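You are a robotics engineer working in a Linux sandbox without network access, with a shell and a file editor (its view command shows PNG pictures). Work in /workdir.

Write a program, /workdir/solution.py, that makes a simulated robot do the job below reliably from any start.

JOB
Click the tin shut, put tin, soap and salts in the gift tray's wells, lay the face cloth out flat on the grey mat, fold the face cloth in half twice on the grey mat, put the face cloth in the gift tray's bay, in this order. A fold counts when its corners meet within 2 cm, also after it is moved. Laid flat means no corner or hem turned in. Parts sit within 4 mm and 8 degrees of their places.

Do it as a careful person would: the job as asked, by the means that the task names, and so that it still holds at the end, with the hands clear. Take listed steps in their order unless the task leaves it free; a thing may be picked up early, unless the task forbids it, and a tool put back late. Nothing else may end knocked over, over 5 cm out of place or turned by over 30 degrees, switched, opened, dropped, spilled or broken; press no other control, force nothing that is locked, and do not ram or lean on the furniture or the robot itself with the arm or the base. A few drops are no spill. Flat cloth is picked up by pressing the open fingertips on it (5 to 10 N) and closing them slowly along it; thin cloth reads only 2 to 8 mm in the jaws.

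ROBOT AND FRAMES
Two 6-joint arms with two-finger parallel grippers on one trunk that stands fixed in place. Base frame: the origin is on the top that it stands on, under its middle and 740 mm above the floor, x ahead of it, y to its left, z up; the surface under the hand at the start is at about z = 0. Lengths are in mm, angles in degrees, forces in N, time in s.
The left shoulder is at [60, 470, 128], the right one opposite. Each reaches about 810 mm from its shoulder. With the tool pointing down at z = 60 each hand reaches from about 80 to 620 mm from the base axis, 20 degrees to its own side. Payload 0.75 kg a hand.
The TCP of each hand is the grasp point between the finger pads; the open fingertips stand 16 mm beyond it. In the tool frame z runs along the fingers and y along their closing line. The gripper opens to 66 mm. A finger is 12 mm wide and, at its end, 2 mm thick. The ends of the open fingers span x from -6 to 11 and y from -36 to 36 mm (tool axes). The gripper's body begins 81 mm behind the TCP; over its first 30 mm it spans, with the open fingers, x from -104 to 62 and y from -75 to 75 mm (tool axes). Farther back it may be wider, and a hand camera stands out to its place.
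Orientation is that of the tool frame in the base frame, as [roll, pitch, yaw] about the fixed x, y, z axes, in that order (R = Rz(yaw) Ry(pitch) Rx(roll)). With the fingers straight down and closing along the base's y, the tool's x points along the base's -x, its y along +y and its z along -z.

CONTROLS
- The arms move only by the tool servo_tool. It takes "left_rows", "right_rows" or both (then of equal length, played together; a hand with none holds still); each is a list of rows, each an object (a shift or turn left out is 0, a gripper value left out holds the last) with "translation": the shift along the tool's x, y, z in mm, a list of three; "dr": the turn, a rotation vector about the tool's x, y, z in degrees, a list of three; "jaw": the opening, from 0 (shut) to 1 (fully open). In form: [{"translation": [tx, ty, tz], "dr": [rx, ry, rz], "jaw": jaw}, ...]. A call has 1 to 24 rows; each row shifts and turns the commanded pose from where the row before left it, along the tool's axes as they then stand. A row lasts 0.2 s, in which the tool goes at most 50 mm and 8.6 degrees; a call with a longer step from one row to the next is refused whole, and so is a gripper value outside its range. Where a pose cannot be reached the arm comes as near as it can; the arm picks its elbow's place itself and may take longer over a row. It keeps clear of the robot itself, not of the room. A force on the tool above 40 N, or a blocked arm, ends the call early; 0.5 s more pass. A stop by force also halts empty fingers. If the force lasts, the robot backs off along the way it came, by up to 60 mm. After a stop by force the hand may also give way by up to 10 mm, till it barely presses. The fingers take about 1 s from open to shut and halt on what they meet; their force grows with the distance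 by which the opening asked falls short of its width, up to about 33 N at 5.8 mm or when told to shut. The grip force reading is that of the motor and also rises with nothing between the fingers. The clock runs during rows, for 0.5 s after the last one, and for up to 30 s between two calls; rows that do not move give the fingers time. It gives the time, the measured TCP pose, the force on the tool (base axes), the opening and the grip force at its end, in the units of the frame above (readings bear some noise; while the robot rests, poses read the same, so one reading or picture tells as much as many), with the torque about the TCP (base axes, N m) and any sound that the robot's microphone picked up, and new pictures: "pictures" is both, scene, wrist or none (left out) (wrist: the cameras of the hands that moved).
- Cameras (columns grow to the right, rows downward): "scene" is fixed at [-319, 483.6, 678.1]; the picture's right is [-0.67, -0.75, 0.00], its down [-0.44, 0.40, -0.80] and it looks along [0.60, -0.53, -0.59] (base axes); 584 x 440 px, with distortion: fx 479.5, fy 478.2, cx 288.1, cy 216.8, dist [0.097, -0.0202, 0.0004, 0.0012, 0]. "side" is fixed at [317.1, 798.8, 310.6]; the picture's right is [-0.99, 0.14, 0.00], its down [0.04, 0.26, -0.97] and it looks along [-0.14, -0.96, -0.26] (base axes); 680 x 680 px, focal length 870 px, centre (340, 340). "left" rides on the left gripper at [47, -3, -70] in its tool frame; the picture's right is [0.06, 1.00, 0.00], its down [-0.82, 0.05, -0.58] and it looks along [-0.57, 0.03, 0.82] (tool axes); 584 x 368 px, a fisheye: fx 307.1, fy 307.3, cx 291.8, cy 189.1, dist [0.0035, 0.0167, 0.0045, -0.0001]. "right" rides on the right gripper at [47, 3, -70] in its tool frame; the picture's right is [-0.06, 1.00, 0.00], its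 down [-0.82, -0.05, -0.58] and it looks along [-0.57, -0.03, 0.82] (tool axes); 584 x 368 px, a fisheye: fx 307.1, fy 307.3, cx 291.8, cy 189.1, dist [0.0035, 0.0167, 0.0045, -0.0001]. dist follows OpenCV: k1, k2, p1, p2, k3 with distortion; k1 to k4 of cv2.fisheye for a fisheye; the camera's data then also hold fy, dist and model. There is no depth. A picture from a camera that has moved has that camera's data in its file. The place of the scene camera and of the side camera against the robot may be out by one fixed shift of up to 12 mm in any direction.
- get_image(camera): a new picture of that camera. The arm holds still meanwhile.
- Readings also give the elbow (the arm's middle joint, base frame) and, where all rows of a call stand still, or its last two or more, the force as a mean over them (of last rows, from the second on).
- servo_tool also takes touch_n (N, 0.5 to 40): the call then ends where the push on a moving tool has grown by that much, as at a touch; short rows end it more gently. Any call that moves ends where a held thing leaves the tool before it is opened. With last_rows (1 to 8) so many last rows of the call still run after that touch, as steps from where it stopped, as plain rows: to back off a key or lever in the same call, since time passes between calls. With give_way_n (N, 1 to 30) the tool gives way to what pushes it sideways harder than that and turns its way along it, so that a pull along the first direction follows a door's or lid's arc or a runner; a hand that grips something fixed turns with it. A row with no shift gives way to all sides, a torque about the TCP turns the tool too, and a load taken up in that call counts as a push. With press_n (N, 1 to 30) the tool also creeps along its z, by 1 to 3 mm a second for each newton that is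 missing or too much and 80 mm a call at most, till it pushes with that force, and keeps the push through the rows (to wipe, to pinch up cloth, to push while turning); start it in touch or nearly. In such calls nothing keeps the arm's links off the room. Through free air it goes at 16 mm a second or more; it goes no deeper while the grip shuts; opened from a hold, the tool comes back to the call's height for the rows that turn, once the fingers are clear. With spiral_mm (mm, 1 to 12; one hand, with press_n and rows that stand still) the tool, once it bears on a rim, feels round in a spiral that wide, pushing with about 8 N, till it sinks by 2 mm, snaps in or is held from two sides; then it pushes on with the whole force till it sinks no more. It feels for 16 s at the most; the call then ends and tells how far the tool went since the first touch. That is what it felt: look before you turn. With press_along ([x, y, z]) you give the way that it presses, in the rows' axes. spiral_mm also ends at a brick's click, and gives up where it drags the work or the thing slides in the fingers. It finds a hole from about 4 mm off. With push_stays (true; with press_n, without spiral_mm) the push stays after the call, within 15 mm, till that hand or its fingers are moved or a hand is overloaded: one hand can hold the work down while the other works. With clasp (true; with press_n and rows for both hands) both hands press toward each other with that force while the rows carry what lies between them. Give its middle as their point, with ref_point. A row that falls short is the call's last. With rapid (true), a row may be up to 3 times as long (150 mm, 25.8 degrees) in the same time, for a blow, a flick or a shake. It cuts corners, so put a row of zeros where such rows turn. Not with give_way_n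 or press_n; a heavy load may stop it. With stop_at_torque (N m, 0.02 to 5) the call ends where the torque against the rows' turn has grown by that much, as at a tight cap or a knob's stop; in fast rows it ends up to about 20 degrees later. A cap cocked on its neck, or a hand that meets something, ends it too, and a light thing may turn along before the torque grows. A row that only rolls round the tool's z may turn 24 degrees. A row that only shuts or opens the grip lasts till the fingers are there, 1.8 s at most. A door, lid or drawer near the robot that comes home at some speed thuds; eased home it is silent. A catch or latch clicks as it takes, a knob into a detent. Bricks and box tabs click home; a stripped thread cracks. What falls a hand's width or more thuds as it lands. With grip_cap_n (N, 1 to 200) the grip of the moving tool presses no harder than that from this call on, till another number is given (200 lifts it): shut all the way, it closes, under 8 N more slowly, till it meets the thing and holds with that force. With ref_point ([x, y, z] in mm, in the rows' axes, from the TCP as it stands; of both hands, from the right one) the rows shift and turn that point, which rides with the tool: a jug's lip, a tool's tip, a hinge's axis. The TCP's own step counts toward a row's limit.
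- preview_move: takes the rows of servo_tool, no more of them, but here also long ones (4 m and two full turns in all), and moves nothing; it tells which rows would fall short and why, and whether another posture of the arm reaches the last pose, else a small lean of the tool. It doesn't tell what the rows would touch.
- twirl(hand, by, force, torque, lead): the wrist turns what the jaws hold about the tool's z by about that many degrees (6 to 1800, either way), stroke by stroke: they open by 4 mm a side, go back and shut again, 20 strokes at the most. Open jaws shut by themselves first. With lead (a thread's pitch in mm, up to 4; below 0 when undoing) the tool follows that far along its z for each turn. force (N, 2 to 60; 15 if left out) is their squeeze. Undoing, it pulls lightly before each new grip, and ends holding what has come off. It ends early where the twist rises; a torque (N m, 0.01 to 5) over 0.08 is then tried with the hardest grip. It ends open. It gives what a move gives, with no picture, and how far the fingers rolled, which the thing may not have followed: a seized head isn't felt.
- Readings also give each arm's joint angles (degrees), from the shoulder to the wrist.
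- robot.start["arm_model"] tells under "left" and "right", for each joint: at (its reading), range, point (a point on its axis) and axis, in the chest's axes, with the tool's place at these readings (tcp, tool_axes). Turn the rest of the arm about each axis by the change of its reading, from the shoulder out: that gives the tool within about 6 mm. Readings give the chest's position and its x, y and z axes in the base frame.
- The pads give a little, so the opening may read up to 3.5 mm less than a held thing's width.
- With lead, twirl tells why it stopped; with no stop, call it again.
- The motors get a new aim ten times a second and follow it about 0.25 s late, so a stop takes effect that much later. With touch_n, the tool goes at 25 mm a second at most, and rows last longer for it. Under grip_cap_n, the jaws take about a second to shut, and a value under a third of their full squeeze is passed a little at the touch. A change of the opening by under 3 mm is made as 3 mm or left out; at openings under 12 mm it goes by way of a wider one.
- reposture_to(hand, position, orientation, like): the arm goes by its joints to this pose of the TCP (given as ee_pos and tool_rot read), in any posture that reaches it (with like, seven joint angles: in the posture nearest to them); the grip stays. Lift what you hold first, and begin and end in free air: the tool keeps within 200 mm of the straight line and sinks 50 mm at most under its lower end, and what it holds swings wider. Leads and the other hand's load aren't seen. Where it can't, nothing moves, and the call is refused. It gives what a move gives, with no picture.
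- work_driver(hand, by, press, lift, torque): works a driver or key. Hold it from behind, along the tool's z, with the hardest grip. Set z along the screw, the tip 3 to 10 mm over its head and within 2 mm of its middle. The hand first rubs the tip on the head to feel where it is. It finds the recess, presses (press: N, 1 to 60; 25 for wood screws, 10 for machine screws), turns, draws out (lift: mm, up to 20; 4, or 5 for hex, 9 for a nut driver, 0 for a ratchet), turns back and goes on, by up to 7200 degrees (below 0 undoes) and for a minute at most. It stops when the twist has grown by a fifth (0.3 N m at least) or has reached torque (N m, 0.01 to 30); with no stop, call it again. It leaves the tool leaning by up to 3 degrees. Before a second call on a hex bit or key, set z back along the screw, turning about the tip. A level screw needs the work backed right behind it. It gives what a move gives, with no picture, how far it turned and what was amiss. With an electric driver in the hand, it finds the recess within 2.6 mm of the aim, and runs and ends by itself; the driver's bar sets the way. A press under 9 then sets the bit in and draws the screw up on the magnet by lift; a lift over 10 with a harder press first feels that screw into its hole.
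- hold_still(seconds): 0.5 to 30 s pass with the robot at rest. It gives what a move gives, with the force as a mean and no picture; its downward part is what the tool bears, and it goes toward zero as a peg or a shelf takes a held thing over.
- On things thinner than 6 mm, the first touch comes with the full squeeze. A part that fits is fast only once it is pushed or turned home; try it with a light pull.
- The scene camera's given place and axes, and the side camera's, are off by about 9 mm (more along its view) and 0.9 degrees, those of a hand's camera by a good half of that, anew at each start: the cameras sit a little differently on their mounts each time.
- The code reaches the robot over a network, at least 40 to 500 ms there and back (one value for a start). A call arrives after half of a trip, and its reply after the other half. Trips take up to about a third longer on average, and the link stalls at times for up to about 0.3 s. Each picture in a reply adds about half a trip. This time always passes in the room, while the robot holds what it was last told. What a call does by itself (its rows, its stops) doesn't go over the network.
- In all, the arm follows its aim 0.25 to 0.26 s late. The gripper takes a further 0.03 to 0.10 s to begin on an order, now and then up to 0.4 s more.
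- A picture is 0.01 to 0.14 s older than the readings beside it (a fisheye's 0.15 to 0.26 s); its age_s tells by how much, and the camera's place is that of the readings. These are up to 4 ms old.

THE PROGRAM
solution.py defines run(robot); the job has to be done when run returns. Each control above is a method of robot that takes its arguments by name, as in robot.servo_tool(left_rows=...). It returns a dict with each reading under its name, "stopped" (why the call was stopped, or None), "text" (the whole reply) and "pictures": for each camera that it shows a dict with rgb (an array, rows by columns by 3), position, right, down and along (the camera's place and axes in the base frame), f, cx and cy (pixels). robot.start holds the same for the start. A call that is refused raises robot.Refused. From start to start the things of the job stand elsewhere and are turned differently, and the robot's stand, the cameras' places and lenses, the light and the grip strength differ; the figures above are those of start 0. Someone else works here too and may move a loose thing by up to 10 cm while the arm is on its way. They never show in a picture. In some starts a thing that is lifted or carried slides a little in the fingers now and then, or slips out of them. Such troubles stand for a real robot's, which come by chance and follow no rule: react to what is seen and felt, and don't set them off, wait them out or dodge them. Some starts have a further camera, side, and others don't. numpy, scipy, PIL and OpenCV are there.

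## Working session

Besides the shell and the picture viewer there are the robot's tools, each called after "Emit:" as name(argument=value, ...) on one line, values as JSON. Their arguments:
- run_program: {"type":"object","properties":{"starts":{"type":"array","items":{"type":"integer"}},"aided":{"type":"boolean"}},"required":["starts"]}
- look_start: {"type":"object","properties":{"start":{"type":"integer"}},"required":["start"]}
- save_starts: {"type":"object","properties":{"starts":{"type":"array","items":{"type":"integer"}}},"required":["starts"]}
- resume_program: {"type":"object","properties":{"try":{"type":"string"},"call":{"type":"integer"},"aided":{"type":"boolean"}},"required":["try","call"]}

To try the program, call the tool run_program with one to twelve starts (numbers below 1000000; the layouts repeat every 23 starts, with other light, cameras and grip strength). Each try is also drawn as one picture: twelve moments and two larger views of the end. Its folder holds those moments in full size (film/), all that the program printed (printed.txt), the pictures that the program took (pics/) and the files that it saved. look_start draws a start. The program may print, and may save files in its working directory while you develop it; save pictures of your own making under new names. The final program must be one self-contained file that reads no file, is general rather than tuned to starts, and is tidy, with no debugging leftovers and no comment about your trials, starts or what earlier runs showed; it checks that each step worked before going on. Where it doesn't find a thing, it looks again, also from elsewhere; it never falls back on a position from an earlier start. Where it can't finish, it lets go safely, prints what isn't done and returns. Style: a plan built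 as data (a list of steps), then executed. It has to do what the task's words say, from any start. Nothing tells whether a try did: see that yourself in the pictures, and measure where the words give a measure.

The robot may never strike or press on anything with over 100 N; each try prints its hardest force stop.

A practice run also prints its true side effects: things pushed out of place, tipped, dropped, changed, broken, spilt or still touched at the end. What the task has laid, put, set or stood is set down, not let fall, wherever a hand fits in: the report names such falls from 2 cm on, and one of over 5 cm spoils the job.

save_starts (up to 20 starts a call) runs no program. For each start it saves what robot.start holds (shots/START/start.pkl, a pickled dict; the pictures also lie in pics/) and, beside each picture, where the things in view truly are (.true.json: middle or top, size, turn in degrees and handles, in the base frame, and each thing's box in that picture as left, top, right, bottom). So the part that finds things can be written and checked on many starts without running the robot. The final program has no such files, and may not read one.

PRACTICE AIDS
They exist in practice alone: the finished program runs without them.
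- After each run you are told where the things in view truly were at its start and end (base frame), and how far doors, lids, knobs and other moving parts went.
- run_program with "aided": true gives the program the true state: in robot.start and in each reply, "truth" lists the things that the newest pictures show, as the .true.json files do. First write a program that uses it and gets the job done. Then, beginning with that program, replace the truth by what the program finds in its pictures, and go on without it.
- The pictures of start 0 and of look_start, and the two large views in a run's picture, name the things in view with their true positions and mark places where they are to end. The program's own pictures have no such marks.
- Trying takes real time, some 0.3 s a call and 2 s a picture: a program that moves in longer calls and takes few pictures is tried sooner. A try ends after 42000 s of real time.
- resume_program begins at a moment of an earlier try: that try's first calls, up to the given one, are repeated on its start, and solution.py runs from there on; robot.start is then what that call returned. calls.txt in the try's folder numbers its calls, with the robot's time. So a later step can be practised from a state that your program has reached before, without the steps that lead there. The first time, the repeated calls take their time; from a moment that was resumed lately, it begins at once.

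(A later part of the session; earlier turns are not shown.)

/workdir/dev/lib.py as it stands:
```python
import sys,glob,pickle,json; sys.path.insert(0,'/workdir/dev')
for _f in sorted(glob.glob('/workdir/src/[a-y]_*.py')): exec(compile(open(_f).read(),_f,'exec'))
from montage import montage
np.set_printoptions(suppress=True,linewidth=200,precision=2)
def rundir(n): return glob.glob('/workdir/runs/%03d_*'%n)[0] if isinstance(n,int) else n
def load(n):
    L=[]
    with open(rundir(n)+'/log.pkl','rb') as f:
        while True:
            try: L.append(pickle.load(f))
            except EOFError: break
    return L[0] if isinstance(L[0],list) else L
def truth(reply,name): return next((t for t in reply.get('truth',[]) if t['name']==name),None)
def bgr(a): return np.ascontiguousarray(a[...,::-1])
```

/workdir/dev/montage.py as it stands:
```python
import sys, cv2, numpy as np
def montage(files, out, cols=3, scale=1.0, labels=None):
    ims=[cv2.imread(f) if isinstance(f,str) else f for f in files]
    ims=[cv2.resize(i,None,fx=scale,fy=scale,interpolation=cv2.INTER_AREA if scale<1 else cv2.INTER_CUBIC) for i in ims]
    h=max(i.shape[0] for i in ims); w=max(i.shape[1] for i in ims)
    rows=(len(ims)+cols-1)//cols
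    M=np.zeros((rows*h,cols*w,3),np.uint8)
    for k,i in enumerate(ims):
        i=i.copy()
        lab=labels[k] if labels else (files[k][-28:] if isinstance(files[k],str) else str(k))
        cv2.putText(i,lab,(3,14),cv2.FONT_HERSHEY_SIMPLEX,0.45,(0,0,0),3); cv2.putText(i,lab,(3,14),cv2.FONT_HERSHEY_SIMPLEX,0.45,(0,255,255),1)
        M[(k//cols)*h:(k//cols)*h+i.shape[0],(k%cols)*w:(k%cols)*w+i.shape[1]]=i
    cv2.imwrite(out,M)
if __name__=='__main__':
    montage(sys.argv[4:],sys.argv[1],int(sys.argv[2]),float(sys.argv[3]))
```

```bash
cd /workdir; cat > dev/seq.py <<'E'
exec(open('/workdir/dev/lib.py').read())
# usage: seq.py cols scale spec...   spec = run:start:cam[,cam]:first:last[:crop]  (call numbers as in trace.txt; negative = from the end)
ims=[];labs=[]
for spec in sys.argv[3:]:
    p=spec.split(':'); L=load('/workdir/runs/%03d_start%s'%(int(p[0]),p[1]) if p[1] else int(p[0])); a,b=int(p[3]),int(p[4])
    if a<0: a+=len(L)
    if b<0: b+=len(L)
    for i in range(a,min(b+1,len(L))):
        for c,pic in (L[i]['out'].get('pictures') or {}).items():
            if c in p[2].split(','):
                im=bgr(pic['rgb'])
                if len(p)>5: x0,y0,x1,y1=map(int,p[5].split(',')); im=im[y0:y1,x0:x1]
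                elif c=='side': im=cv2.resize(im,None,fx=.65,fy=.65,interpolation=cv2.INTER_AREA)
                ims.append(im); labs.append('s%s #%d %s'%(p[1],i,c))
montage(ims,'/workdir/tmp/m1.png',int(sys.argv[1]),float(sys.argv[2]),labs); print(len(ims))
E
python3 dev/seq.py 4 0.75 5:1:right:-10:-4 5:2:right:-6:-1 5:4:right:-6:-1 5:10:right:-10:-4 5:1:side,scene:-2:-1 5:10:side,scene:-2:-1; tail -22 runs/005_start10/trace.txt | cut -c1-220; grep adjust runs/005_start1/trace.txt | cut -c1-200
```

```text
18
   adjust 20 chi 0.65 13.3 [-0.3 -0.1  0.2  0.5  1.3  1.9 -1.7  5.8 -5.7 -0.1 -0.3  0.   0.6  0.1 -0.   0.1  0.2  0.5  1.5 -2.5 -4.7  0.6 -0.3  0.7] [264.6 206.3]
#22 t95.6 w242 L [277.1 422.1 233.7] F[-5.  1. -5.] g66.0/0  
! mat off [-3.5  0.5] 0.1
CAL {'L': ([-0.3261538880998587, -0.14172559082854974, 0.1769863754562478, 0.5323137195622752, 1.315176937855771, 1.9084360812974737], [[0.05737841976929864, -0.8153510268789133, -0.5761166721353231, 47.2072045104835], [
#23 t101.2 w259 R [ 302.1 -391.9  242. ] F[3. 2. 3.] g66.0/0 ['right'] 
#24 t105.7 w274 R [ 304.5 -279.8   58.9] F[-0.  0.  3.] g40.0/0 ['right'] 
#25 t107.3 w280 R [ 305.5 -279.    30.1] F[0. 2. 3.] g40.0/0  
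#26 t108.8 w287 R [ 305.3 -278.9   23.7] F[1. 1. 3.] g40.0/0 ['right'] 
[ 301.5 -279.8    7.8   66.4    0.6    0.6]
#27 t115.9 w360 R [ 305.4 -278.9   19.9] F[-2. -2.  6.] g4.0/33 ['right'] 
! v 6 gap 4.0 33.0 [ 301.6 -279.8    4.    66.4    0.8    0.8]
#28 get_image side
   cloth  [[282.0, -464.0, 8.0], [356.0, -397.0, 3.0], [315.0, -247.0, 3.0], [216.0, -455.0, 5.0]] 0.32 60.0
#29 t117.9 w381 R [ 301.5 -281.7   70.7] F[ 1. -1. -5.] g4.0/33 ['right'] 
#30 get_image side
   cloth  [[282.0, -464.0, 7.0], [356.0, -397.0, 3.0], [309.0, -250.0, 53.0], [216.0, -455.0, 5.0]] 0.32 60.0
! lifted gap 4.0
#31 t121.6 w418 R [ 300.8 -300.2  330.8] F[1. 2. 3.] g0.0/26 ['right'] stopped in row 10 (right hand): the held thing left the tool; the commanded pose is now the measured one
#32 get_image side
#33 get_image scene
   cloth  [[262.0, -377.0, 3.0], [272.0, -259.0, 3.0], [166.0, -267.0, 15.0], [229.0, -264.0, 3.0]] 0.24 60.0
! gap 0.0
   adjust 1 chi 0.37 2.9 [ 2.9  0.3 -0.2 -2.6 -0.4  2.7 -3.3 -2.3 -2.6 -0.3  0.2  0.1  0.   0.   0.  -0.  -0.   0.   0.   0.   0.  -0.  -0.  -0. ] [247.2 121.4]
   adjust 2 chi 0.16 1.0 [-0.  -0.2 -0.2 -2.5  1.6  0.5 -0.4  0.6  1.1 -0.4 -0.  -0.  -0.   0.   0.  -0.  -0.  -0.   0.   0.   0.   0.   0.   0. ] [258.  143.5]
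   adjust 3 chi 0.27 1.1 [-0.   0.  -0.3 -2.2  1.6  0.5  0.  -0.9  0.6 -0.5 -0.1 -0.1 -0.   0.  -0.   0.  -0.  -0.  -0.  -0.  -0.  -0.  -0.   0. ] [257.4 140.6]
   adjust 4 chi 0.39 1.5 [ 0.   0.3 -0.1 -2.3  1.5  0.7  0.2 -0.2 -2.1 -0.4 -0.2 -0.6  0.   0.  -0.   0.   0.  -0.  -0.  -0.   0.   0.  -0.   0. ] [257.3 141.7]
   adjust 5 chi 0.40 1.6 [ 0.   0.3 -0.2 -2.2  1.4  0.7  0.1 -0.2 -2.1 -0.5 -0.1 -0.6  0.  -0.  -0.  -0.   0.  -0.  -0.  -0.   0.  -0.  -0.  -0. ] [257.3 140.7]
   adjust 6 chi 0.38 1.7 [-0.   0.3 -0.2 -2.3  1.4  0.8  0.2 -0.2 -2.1 -0.5 -0.2 -0.6 -0.  -0.  -0.   0.   0.  -0.  -0.  -0.   0.   0.  -0.   0. ] [257.4 140.8]
   adjust 7 chi 0.36 1.6 [ 0.   0.3 -0.2 -2.3  1.4  0.7  0.1 -0.2 -2.1 -0.5 -0.2 -0.6 -0.   0.   0.   0.   0.  -0.   0.   0.   0.  -0.  -0.   0. ] [257.2 140.8]
   adjust 8 chi 0.36 1.6 [ 0.   0.3 -0.2 -2.3  1.4  0.7  0.1 -0.2 -2.1 -0.5 -0.2 -0.6  0.   0.   0.   0.7  1.8 -0.3 -0.   0.2 -1.3 -0.1  0.   0. ] [257.2 140.8]
   adjust 9 chi 0.36 1.6 [-0.   0.3 -0.2 -2.3  1.4  0.7  0.1 -0.2 -2.1 -0.5 -0.2 -0.6 -0.   0.1  0.  -0.1  2.1  1.1  2.3 -0.2 -1.3 -0.2 -0.1 -0. ] [257.2 140.8]
   adjust 10 chi 0.38 1.7 [ 1.3  0.4 -0.3 -2.2  1.4  0.7  0.1 -0.2 -2.1 -0.5 -0.2 -0.6  0.2  0.2  0.  -0.1  2.   1.   2.8  0.2 -2.  -0.2 -0.2 -0.1] [249.7 135.9]
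   adjust 11 chi 0.38 1.7 [ 1.2  0.5 -0.4 -2.2  1.4  0.8  0.2 -0.2 -2.1 -0.5 -0.2 -0.6 -0.1  0.2 -0.2 -0.1  2.1  0.6  2.6 -0.3 -1.4 -0.2 -0.3 -0.2] [250.5 135.8]
   adjust 12 chi 0.41 1.7 [ 1.2  0.5 -0.4 -2.2  1.4  0.8  0.2 -0.2 -2.1 -0.5 -0.2 -0.6 -0.   0.3 -0.2 -0.2  2.1  0.7  1.3 -0.1 -1.2 -0.2 -0.1 -0.2] [250.9 135.8]
   adjust 13 chi 0.40 1.8 [ 1.2  0.5 -0.4 -2.2  1.4  0.8  0.2 -0.2 -2.1 -0.5 -0.2 -0.6 -0.1  0.3 -0.2 -0.2  2.1  0.7  1.3 -0.1 -1.2 -0.2 -0.2 -0.2] [250.9 135.7]
   adjust 14 chi 0.40 1.8 [ 1.2  0.5 -0.4 -2.2  1.4  0.8  0.2 -0.2 -2.1 -0.5 -0.2 -0.6 -0.1  0.2 -0.2 -0.2  2.2  0.6  1.3 -0.1 -1.2 -0.2 -0.2 -0.2] [250.8 135.5]
   adjust 15 chi 0.39 1.8 [ 1.2  0.5 -0.4 -2.2  1.4  0.8  0.2 -0.2 -2.1 -0.5 -0.2 -0.6 -0.1  0.2 -0.2 -0.2  2.2  0.6  1.4 -0.1 -1.2 -0.2 -0.2 -0.2] [250.8 135.4]
   adjust 16 chi 0.40 1.8 [ 1.2  0.5 -0.5 -2.2  1.4  0.8  0.2 -0.2 -2.1 -0.5 -0.2 -0.6 -0.2  0.2 -0.2 -0.2  2.2  0.5  1.5 -0.1 -1.2 -0.2 -0.2 -0.2] [251.  135.4]
   adjust 17 chi 0.40 1.8 [ 1.2  0.5 -0.4 -2.2  1.4  0.8  0.2 -0.2 -2.1 -0.5 -0.2 -0.6 -0.1  0.2 -0.1 -0.2  2.1  0.6  1.3 -0.1 -1.2 -0.2 -0.2 -0.2] [250.8 135.4]
   adjust 18 chi 0.41 1.7 [ 1.2  0.6 -0.5 -2.2  1.4  0.8  0.2 -0.2 -2.1 -0.5 -0.2 -0.6 -0.2  0.2 -0.2 -0.2  2.1  0.6  1.3 -0.1 -1.2 -0.2 -0.1 -0.2] [251.1 135.5]
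   adjust 19 chi 0.42 1.7 [ 1.2  0.6 -0.5 -2.2  1.4  0.8  0.2 -0.2 -2.  -0.5 -0.2 -0.6 -0.2  0.2 -0.2 -0.2  2.1  0.6  1.3 -0.1 -1.2 -0.2 -0.1 -0.2] [251.1 135.4]
   adjust 20 chi 0.56 9.3 [ 1.1  0.6 -0.4 -2.2  1.4  0.7  0.1 -0.3 -2.  -0.5 -0.1 -0.6 -0.2  0.2 -0.2 -0.2  2.2  0.6  1.3 -0.1 -1.2 -0.2 -0.2 -0.2] [251.4 135.6]
   adjust 21 chi 0.56 9.3 [ 1.1  0.5 -0.3 -2.2  1.3  0.7  0.1 -0.3 -2.  -0.5 -0.1 -0.6 -0.1  0.2 -0.2 -0.2  2.2  0.6  1.3 -0.1 -1.2 -0.2 -0.1 -0.2] [251.1 135.9]
```

View /workdir/tmp/m1.png

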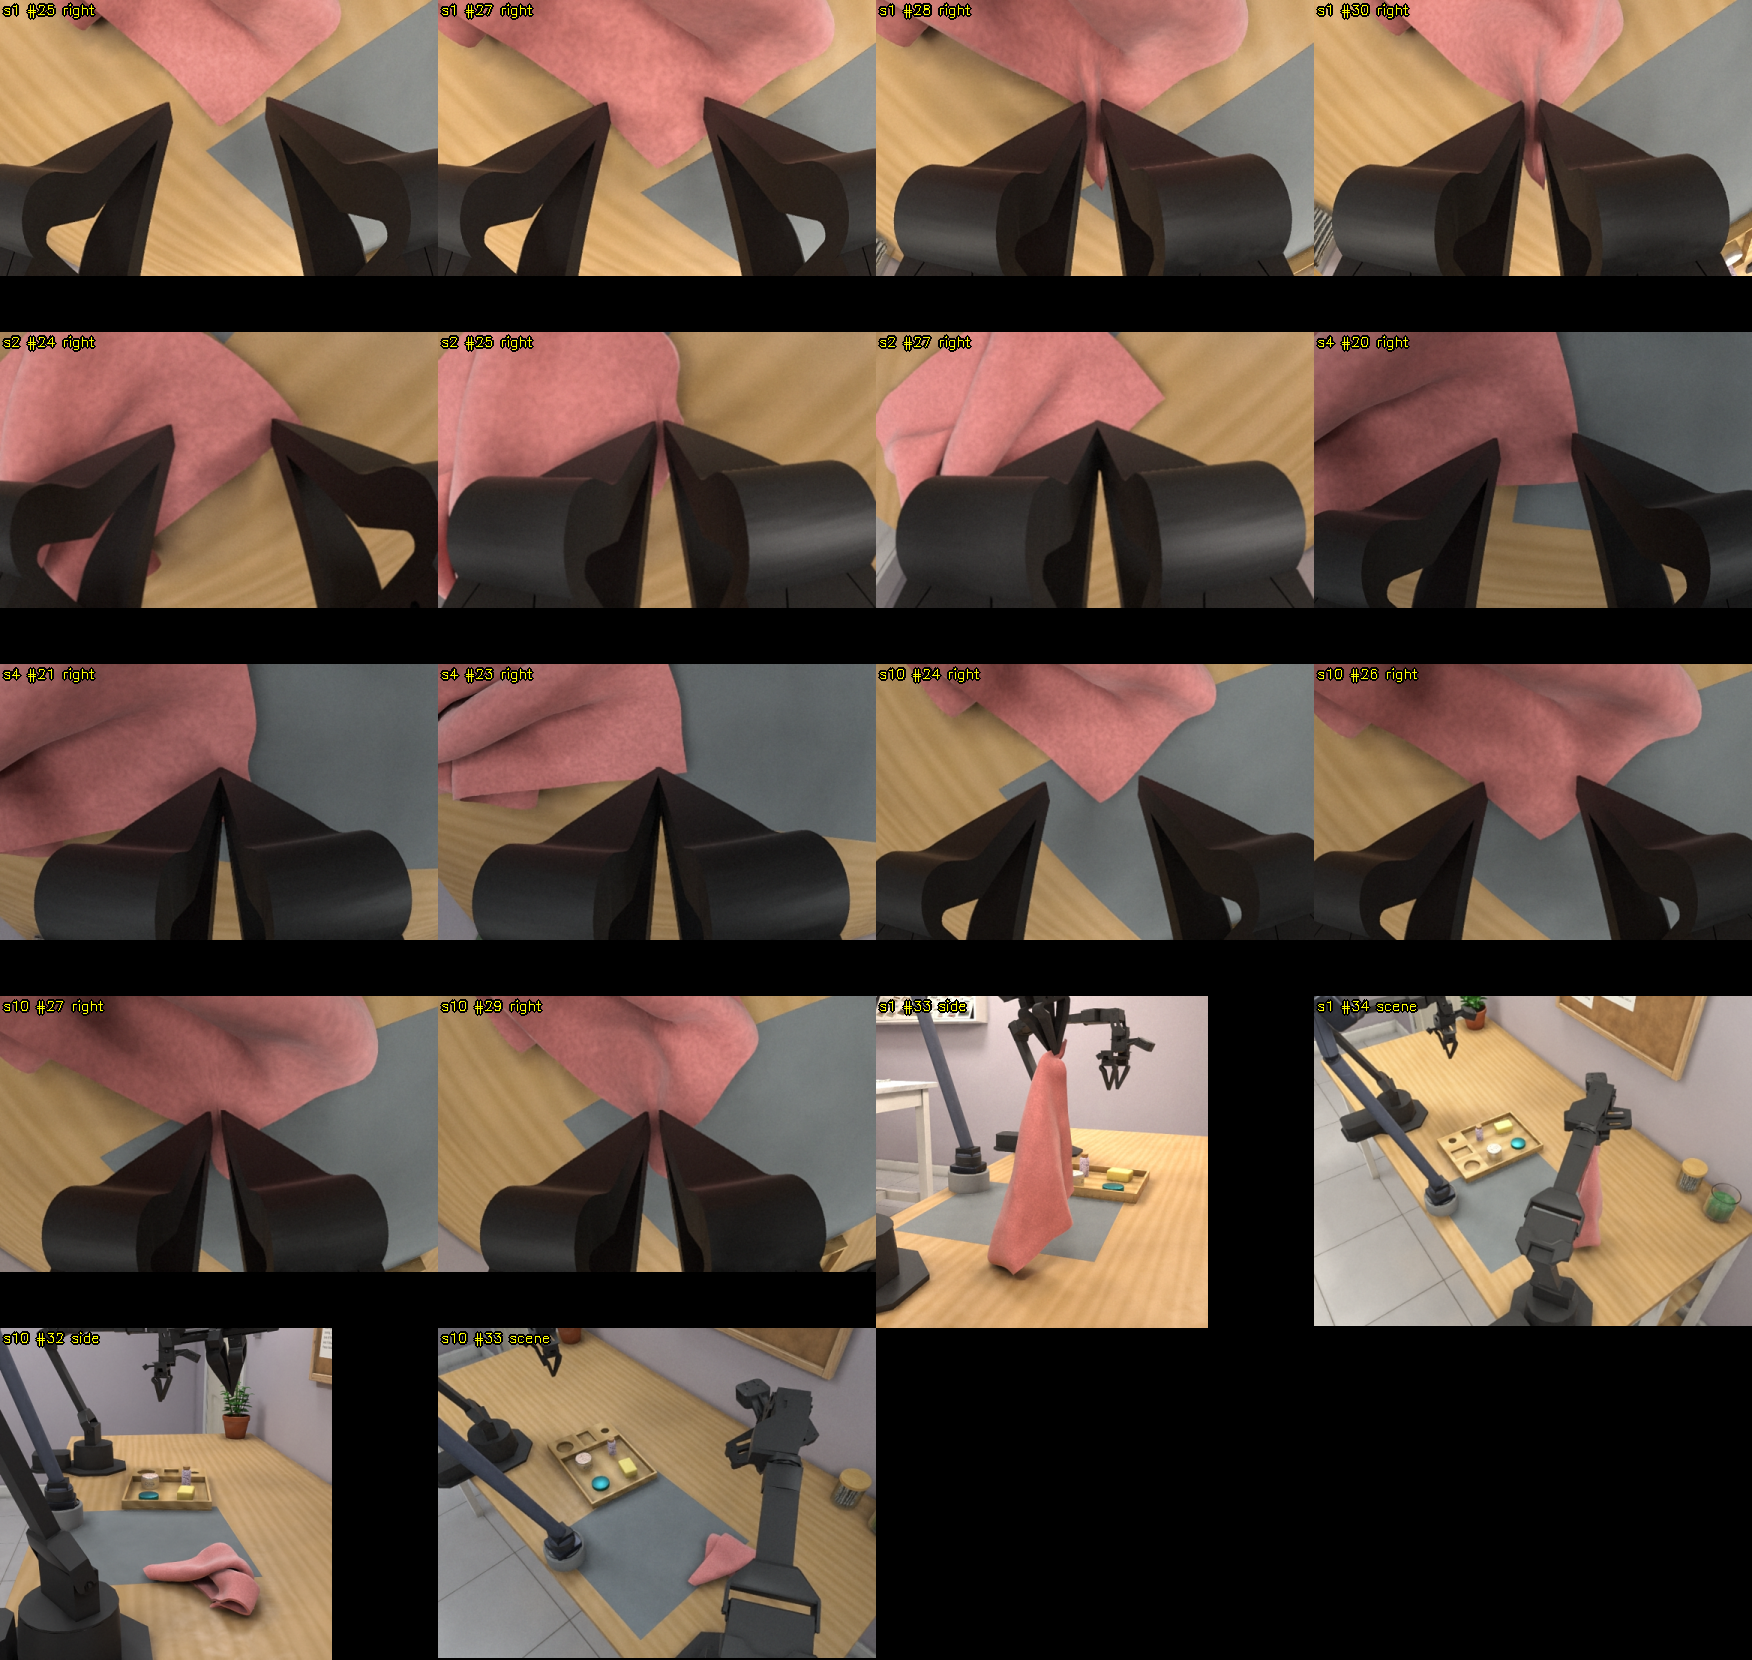

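```bash
cd /workdir && ls -la . src dev runs && wc -l src/*.py
```

```text
.:
total 80
drwxr-xr-x  9 agent agent  4096 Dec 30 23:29 .
drwxr-xr-x 22 root  root   4096 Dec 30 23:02 ..
drwxr-xr-x  2 agent agent  4096 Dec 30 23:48 dev
drwxr-xr-x  2 agent agent  4096 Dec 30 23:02 pics
drwxr-xr-x 20 agent agent  4096 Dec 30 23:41 runs
drwxr-xr-x 22 agent agent  4096 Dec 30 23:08 shots
-rw-r--r--  1 agent agent 38378 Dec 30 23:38 solution.py
drwxr-xr-x  2 agent agent  4096 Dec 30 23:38 src
drwxr-xr-x  3 agent agent  4096 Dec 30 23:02 start0
drwxr-xr-x  2 agent agent  4096 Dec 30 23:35 tmp

dev:
total 88
drwxr-xr-x 2 agent agent 4096 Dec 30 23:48 .
drwxr-xr-x 9 agent agent 4096 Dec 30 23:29 ..
-rwxr-xr-x 1 agent agent  214 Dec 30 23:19 build.sh
-rw-r--r-- 1 agent agent 1365 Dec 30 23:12 e1.py
-rw-r--r-- 1 agent agent 1213 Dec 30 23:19 e2.py
-rw-r--r-- 1 agent agent 1592 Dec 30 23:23 e3.py
-rw-r--r-- 1 agent agent 1857 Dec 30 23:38 e4.py
-rw-r--r-- 1 agent agent 2584 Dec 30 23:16 geo.py
-rw-r--r-- 1 agent agent 1037 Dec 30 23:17 kin.py
-rw-r--r-- 1 agent agent  700 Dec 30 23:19 lib.py
-rw-r--r-- 1 agent agent 1964 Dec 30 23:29 logwrap.py
-rw-r--r-- 1 agent agent 1916 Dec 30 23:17 matfit.py
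-rw-r--r-- 1 agent agent  909 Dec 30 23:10 montage.py
-rw-r--r-- 1 agent agent  732 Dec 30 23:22 pics.py
-rw-r--r-- 1 agent agent  913 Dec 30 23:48 seq.py
-rw-r--r-- 1 agent agent  539 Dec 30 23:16 t1.py
-rw-r--r-- 1 agent agent 1677 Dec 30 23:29 t2.py
-rw-r--r-- 1 agent agent 1829 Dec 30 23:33 t3.py
-rw-r--r-- 1 agent agent 1601 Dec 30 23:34 t4.py
-rw-r--r-- 1 agent agent 3066 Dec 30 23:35 t5.py
-rw-r--r-- 1 agent agent 3623 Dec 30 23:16 trayfit.py
-rw-r--r-- 1 agent agent 3108 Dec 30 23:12 xlib.py

runs:
total 80
drwxr-xr-x 20 agent agent 4096 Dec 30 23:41 .
drwxr-xr-x  9 agent agent 4096 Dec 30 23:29 ..
drwxr-xr-x  4 agent agent 4096 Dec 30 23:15 002_start0
drwxr-xr-x  4 agent agent 4096 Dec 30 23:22 003_start0
drwxr-xr-x  4 agent agent 4096 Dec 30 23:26 004_start1
drwxr-xr-x  4 agent agent 4096 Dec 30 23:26 004_start11
drwxr-xr-x  4 agent agent 4096 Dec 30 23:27 004_start14
drwxr-xr-x  4 agent agent 4096 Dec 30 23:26 004_start15
drwxr-xr-x  4 agent agent 4096 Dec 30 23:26 004_start17
drwxr-xr-x  4 agent agent 4096 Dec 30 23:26 004_start19
drwxr-xr-x  4 agent agent 4096 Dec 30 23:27 004_start3
drwxr-xr-x  4 agent agent 4096 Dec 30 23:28 004_start8
drwxr-xr-x  4 agent agent 4096 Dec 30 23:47 005_start1
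drwxr-xr-x  4 agent agent 4096 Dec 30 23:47 005_start10
drwxr-xr-x  4 agent agent 4096 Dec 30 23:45 005_start12
drwxr-xr-x  4 agent agent 4096 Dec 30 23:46 005_start2
drwxr-xr-x  4 agent agent 4096 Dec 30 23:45 005_start3
drwxr-xr-x  4 agent agent 4096 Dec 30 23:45 005_start4
drwxr-xr-x  4 agent agent 4096 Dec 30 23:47 005_start5
drwxr-xr-x  4 agent agent 4096 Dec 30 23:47 005_start6

src:
total 48
drwxr-xr-x 2 agent agent  4096 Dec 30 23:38 .
drwxr-xr-x 9 agent agent  4096 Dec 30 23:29 ..
-rw-r--r-- 1 agent agent 10188 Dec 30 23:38 a_base.py
-rw-r--r-- 1 agent agent  3368 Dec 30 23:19 b_rig.py
-rw-r--r-- 1 agent agent 10713 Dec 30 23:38 c_edges.py
-rw-r--r-- 1 agent agent 10288 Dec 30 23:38 d_world.py
  259 src/a_base.py
   70 src/b_rig.py
  214 src/c_edges.py
  211 src/d_world.py
  754 total
```

```bash
cd /workdir && cat src/a_base.py src/b_rig.py
```

```text
import math

import cv2
import numpy as np
from scipy import ndimage
from scipy.optimize import least_squares
from scipy.spatial.transform import Rotation


class Trouble(Exception):
    """A step that could not be done."""


# ---------------------------------------------------------------- geometry

def turn(vector):
    """Rotation matrix of a rotation vector in degrees."""
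    return cv2.Rodrigues(np.radians(np.asarray(vector, float)))[0]


def turn_of(matrix):
    return np.degrees(Rotation.from_matrix(matrix).as_rotvec())


def frame(position, rotation=None):
    matrix = np.eye(4)
    matrix[:3, 3] = position
    if rotation is not None:
        matrix[:3, :3] = rotation
    return matrix


def flat_frame(x, y, yaw, z=0.0):
    return frame([x, y, z], turn([0, 0, yaw]))


def nudge(step):
    """The frame of a shift and a rotation vector, six numbers."""
    return frame(step[:3], turn(step[3:]))


def inverse(matrix):
    return frame(-matrix[:3, :3].T @ matrix[:3, 3], matrix[:3, :3].T)


def carry(matrix, points):
    return np.asarray(points, float) @ matrix[:3, :3].T + matrix[:3, 3]


def raised(points, z):
    points = np.asarray(points, float)[..., :2]
    return np.concatenate([points, np.full(points.shape[:-1] + (1,), float(z))], -1)


def norm(vector):
    return np.linalg.norm(vector, axis=-1)


def unit(vector):
    vector = np.asarray(vector, float)
    return vector / (norm(vector)[..., None] + 1e-12)


def bearing(vector):
    return math.degrees(math.atan2(vector[1], vector[0]))


def heading(angle):
    return np.array([math.cos(math.radians(angle)), math.sin(math.radians(angle))])


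def across(vector):
    """The vector turned left by a right angle."""
    vector = np.asarray(vector, float)
    return np.stack([-vector[..., 1], vector[..., 0]], -1)


def wrap(angle, period=360.0):
    return (angle + period / 2) % period - period / 2


# ---------------------------------------------------------------- cameras

class Camera:
    """A picture with its lens; `place` takes camera axes to the base frame."""

    def __init__(self, picture):
        axes = np.array([picture["right"], picture["down"], picture["along"]], float).T
        self.rgb = np.asarray(picture["rgb"])
        self.place = frame(picture["position"], Rotation.from_matrix(axes).as_matrix())
        self.focal = np.array([picture["f"], picture.get("fy", picture["f"])], float)
        self.centre = np.array([picture["cx"], picture["cy"]], float)
        self.dist = np.array(picture.get("dist", np.zeros(5)), float)
        self.fisheye = picture.get("model") == "fisheye"

    def _stretch(self, angle):
        k, square = self.dist, angle * angle
        return 1 + square * (k[0] + square * (k[1] + square * (k[2] + square * k[3])))

    def project(self, local):
        """Pixels of points given in camera axes."""
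        if self.fisheye:
            radius = np.hypot(local[..., 0], local[..., 1]) + 1e-9
            angle = np.arctan2(radius, local[..., 2])
            flat = local[..., :2] * (angle * self._stretch(angle) / radius)[..., None]
        else:
            k, depth = self.dist, np.maximum(local[..., 2], 1e-3)
            x, y = local[..., 0] / depth, local[..., 1] / depth
            square = np.minimum(x * x + y * y, 2.0)
            gain = 1 + square * (k[0] + square * (k[1] + square * k[4]))
            flat = np.stack([x * gain + 2 * k[2] * x * y + k[3] * (square + 2 * x * x),
                             y * gain + k[2] * (square + 2 * y * y) + 2 * k[3] * x * y], -1)
        return flat * self.focal + self.centre

    def pixels(self, points):
        return self.project(carry(inverse(self.place), points))

    def rays(self, pixels):
        """Unit rays of pixels, in camera axes."""
        pixels = np.asarray(pixels, float)
        flat = (pixels - self.centre) / self.focal
        if self.fisheye:
            radius = norm(flat) + 1e-9
            angle = radius
            for _ in range(8):
                angle = radius / self._stretch(angle)
            return np.concatenate([flat * (np.sin(angle) / radius)[..., None], np.cos(angle)[..., None]], -1)
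        rays = raised(flat, 1)
        for _ in range(6):
            rays[..., :2] += (pixels - self.project(rays)) / self.focal
        return unit(rays)

    def on_plane(self, pixels, z):
        """Where the pixels' rays meet the level plane at height z."""
        rays = self.rays(pixels) @ self.place[:3, :3].T
        return self.place[:3, 3] + rays * ((z - self.place[2, 3]) / np.minimum(rays[..., 2], -1e-3))[..., None]


# ---------------------------------------------------------------- arms

DOWN = np.diag([-1.0, 1.0, -1.0])
TIP = np.array([3.5, 0.0, 15.5])
FULL_GAP = 66.0
JOINTS = [0, 1, 3, 4, 5, 6]


def stance(point, z, yaw, lean=(0.0, 0.0)):
    """A hand's pose: the point between the fingertips, the way its camera faces, and
    the level vector (degrees) by which the fingers point away from straight down."""
    return np.array([point[0], point[1], z, yaw, lean[0], lean[1]], float)


def tool_frame(pose):
    rotation = turn([pose[5], -pose[4], 0]) @ turn([0, 0, pose[3]]) @ DOWN
    return frame(pose[:3] - rotation @ TIP, rotation)


def shifted(pose, shift=(0.0, 0.0), up=0.0):
    return pose + np.array([shift[0], shift[1], up, 0, 0, 0])


class Arm:
    """One arm's kinematics, its readings and the joint offsets found by calibration."""

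    def __init__(self, side, start):
        model = start["arm_model"][side]
        chest = frame(start["chest position"], np.array(start["chest axes"], float).T)
        self.side = side
        self.zero = np.array(model["at"], float)[JOINTS]
        self.limits = np.array(model["range"], float)[JOINTS]
        self.points = carry(chest, np.array(model["point"])[JOINTS])
        self.axes = unit(np.array(model["axis"], float)[JOINTS]) @ chest[:3, :3].T
        self.home = chest @ frame(model["tcp"], Rotation.from_matrix(np.array(model["tool_axes"]).T).as_matrix())
        self.base = self.points[0, :2]
        self.span = norm(self.points[2] - self.points[1]) + norm(self.points[4] - self.points[2])
        self.hand_length = norm(self.home[:3, 3] - self.points[4])
        self.offsets = np.zeros(6)
        self.update(start)
        self.given_mount = inverse(self.read) @ Camera(start["pictures"][side]).place
        self.mount = self.given_mount
        self.command = self.read
        self.goal = self.pose()
        self.trim = np.zeros(6)

    def update(self, reply):
        side = self.side
        rotation = Rotation.from_euler("xyz", reply[side + "_tool_rot"], degrees=True).as_matrix()
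        self.read = frame(reply[side + "_ee_pos"], rotation)
        self.joints = np.array(reply[side + "_joint angles"], float)[JOINTS]
        self.force = np.array(reply[side + "_ft_force"], float)
        self.gap = float(reply[side + "_finger_gap"])
        self.grip = float(reply[side + "_grasp_force"])

    def chain(self, joints):
        """The tool's frame and each joint's axis and point at these joint angles."""
        moved, axes, points = np.eye(4), [], []
        for axis, point, angle in zip(self.axes, self.points, joints - self.zero):
            axes.append(moved[:3, :3] @ axis)
            points.append(carry(moved, point))
            rotation = turn(axis * angle)
            moved = moved @ frame(point - rotation @ point, rotation)
        return moved @ self.home, np.array(axes), np.array(points)

    def tool(self, joints):
        return self.chain(joints)[0]

    def solve(self, target, joints):
        """Joint angles for a tool frame, starting from `joints`, and the miss in mm."""
        for _ in range(40):
            now, axes, points = self.chain(joints)
            miss = np.r_[target[:3, 3] - now[:3, 3], 200 * np.radians(turn_of(target[:3, :3] @ now[:3, :3].T))]
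            if norm(miss) < 0.02:
                break
            slope = np.r_[np.cross(axes, now[:3, 3] - points).T, 200 * axes.T]
            step = np.degrees(np.linalg.solve(slope.T @ slope + 25 * np.eye(6), slope.T @ miss))
            joints = np.clip(joints + step * min(1.0, 20 / np.abs(step).max()), *self.limits.T)
        return joints, norm(miss)

    def correction(self, joints, offsets=None):
        """Takes a frame on the hand from where it is read to where it truly is."""
        offsets = self.offsets if offsets is None else offsets
        return self.tool(joints + offsets) @ inverse(self.tool(joints))

    def true_tool(self):
        return self.correction(self.joints) @ self.read

    def outward(self, point):
        """Bearing of a point from the arm's base."""
        return bearing(np.asarray(point[:2]) - self.base)

    def facing(self, point, yaw, period=360.0):
        """The equivalent of `yaw` that turns the wrist least at that point."""
        ahead = self.outward(point)
        return ahead + wrap(yaw - ahead, period)

    def pose(self):
        tool = self.true_tool()
        fingers = tool[:3, 2]
        lean = unit(fingers[:2]) * math.degrees(math.atan2(norm(fingers[:2]), -fingers[2]))
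        upright = turn([lean[1], -lean[0], 0]).T @ tool[:3, :3]
        tip = carry(tool, TIP)
        return stance(tip, tip[2], self.facing(tip, bearing(-upright[:, 0])), lean)

    def posture(self, pose):
        """Joint angles for a pose, elbow up and wrist unflipped, and the miss in mm."""
        joints = self.zero.copy()
        swing = self.outward(pose) - self.outward(self.home[:3, 3])
        joints[0] += swing * self.axes[0, 2]
        joints[5] += (pose[3] - swing - bearing(-self.home[:3, 0])) * self.axes[5, 2]
        return self.solve(tool_frame(pose), np.clip(joints, *self.limits.T))

    def reaches(self, pose):
        """Whether the pose is within reach, with room at the joints' ends."""
        wrist = carry(tool_frame(pose), [0, 0, -self.hand_length])
        if norm(wrist - self.points[1]) > self.span - 12 or abs(pose[3] - self.outward(pose)) > 175:
            return False
        joints, miss = self.posture(pose)
        room = np.minimum(joints - self.limits[:, 0], self.limits[:, 1] - joints)
        return bool(miss < 0.5 and room.min() > 6 and joints[4] > 12)


# ---------------------------------------------------------------- motion

class Rig:
    """Both arms, moved along paths of true poses."""

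    def __init__(self, robot):
        self.robot = robot
        self.left, self.right = Arm("left", robot.start), Arm("right", robot.start)
        self.reply = robot.start

    def call(self, name, **arguments):
        self.reply = getattr(self.robot, name)(**arguments)
        for arm in (self.left, self.right):
            arm.update(self.reply)
        return self.reply

    def move(self, paths, speed=160.0, rest=1, jaw=None, **options):
        """Play `paths` (arm: list of poses, of equal length) together; True if not stopped."""
        tracks = {arm: [] for arm in paths}
        last = {arm: arm.goal for arm in paths}
        for poses in zip(*paths.values()):
            steps = [pose - last[arm] for arm, pose in zip(paths, poses)]
            count = max(1, *(math.ceil(max(norm(step[:3]) / (0.2 * speed), norm(step[3:]) / 7.5) - 1e-6)
                             for step in steps))
            for arm, step in zip(paths, steps):
                tracks[arm] += [last[arm] + step * (k + 1) / count for k in range(count)]
                last[arm] = tracks[arm][-1]
        return self.play({arm: track + track[-1:] * rest for arm, track in tracks.items()}, jaw, **options)

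    def play(self, tracks, jaw=None, pictures=None, **options):
        length = len(next(iter(tracks.values())))
        for first in range(0, length, 24):
            arguments, aims = dict(options), {}
            if pictures and first + 24 >= length:
                arguments["pictures"] = pictures
            for arm, track in tracks.items():
                gaps = jaw.get(arm) if isinstance(jaw, dict) else jaw
                gaps = list(gaps) if np.ndim(gaps) else [gaps]
                gaps = (gaps + gaps[-1:] * length)[first:first + 24]
                arguments[arm.side + "_rows"], aims[arm] = self.rows(arm, track[first:first + 24], gaps)
            stopped = self.call("servo_tool", **arguments)["stopped"]
            for arm, track in tracks.items():
                if stopped or "press_n" in options:
                    arm.command, arm.goal = arm.read, arm.pose()
                else:
                    arm.command, arm.goal = aims[arm], track[first:first + 24][-1]
            if stopped:
                return False
        return True

    @staticmethod
    def rows(arm, track, gaps):
        """Rows that take the arm's command through true poses, and the last command."""
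        rows, command, joints = [], arm.command, arm.joints + arm.offsets
        for pose, gap in zip(track, gaps):
            joints, _ = arm.solve(tool_frame(pose), joints)
            aim = arm.tool(joints - arm.offsets + arm.trim)
            step = inverse(command) @ aim
            shift, spin = step[:3, 3], turn_of(step[:3, :3])
            shift, spin = shift * min(1.0, 49.5 / (norm(shift) + 1e-9)), spin * min(1.0, 8.5 / (norm(spin) + 1e-9))
            command = command @ nudge(np.r_[shift, spin])
            rows.append({"translation": shift.tolist(), "dr": spin.tolist()})
            if gap is not None:
                rows[-1]["jaw"] = float(np.clip(gap / FULL_GAP, 0, 1))
        return rows, command

    def go(self, arm, *poses, **options):
        return self.move({arm: poses}, **options)
```

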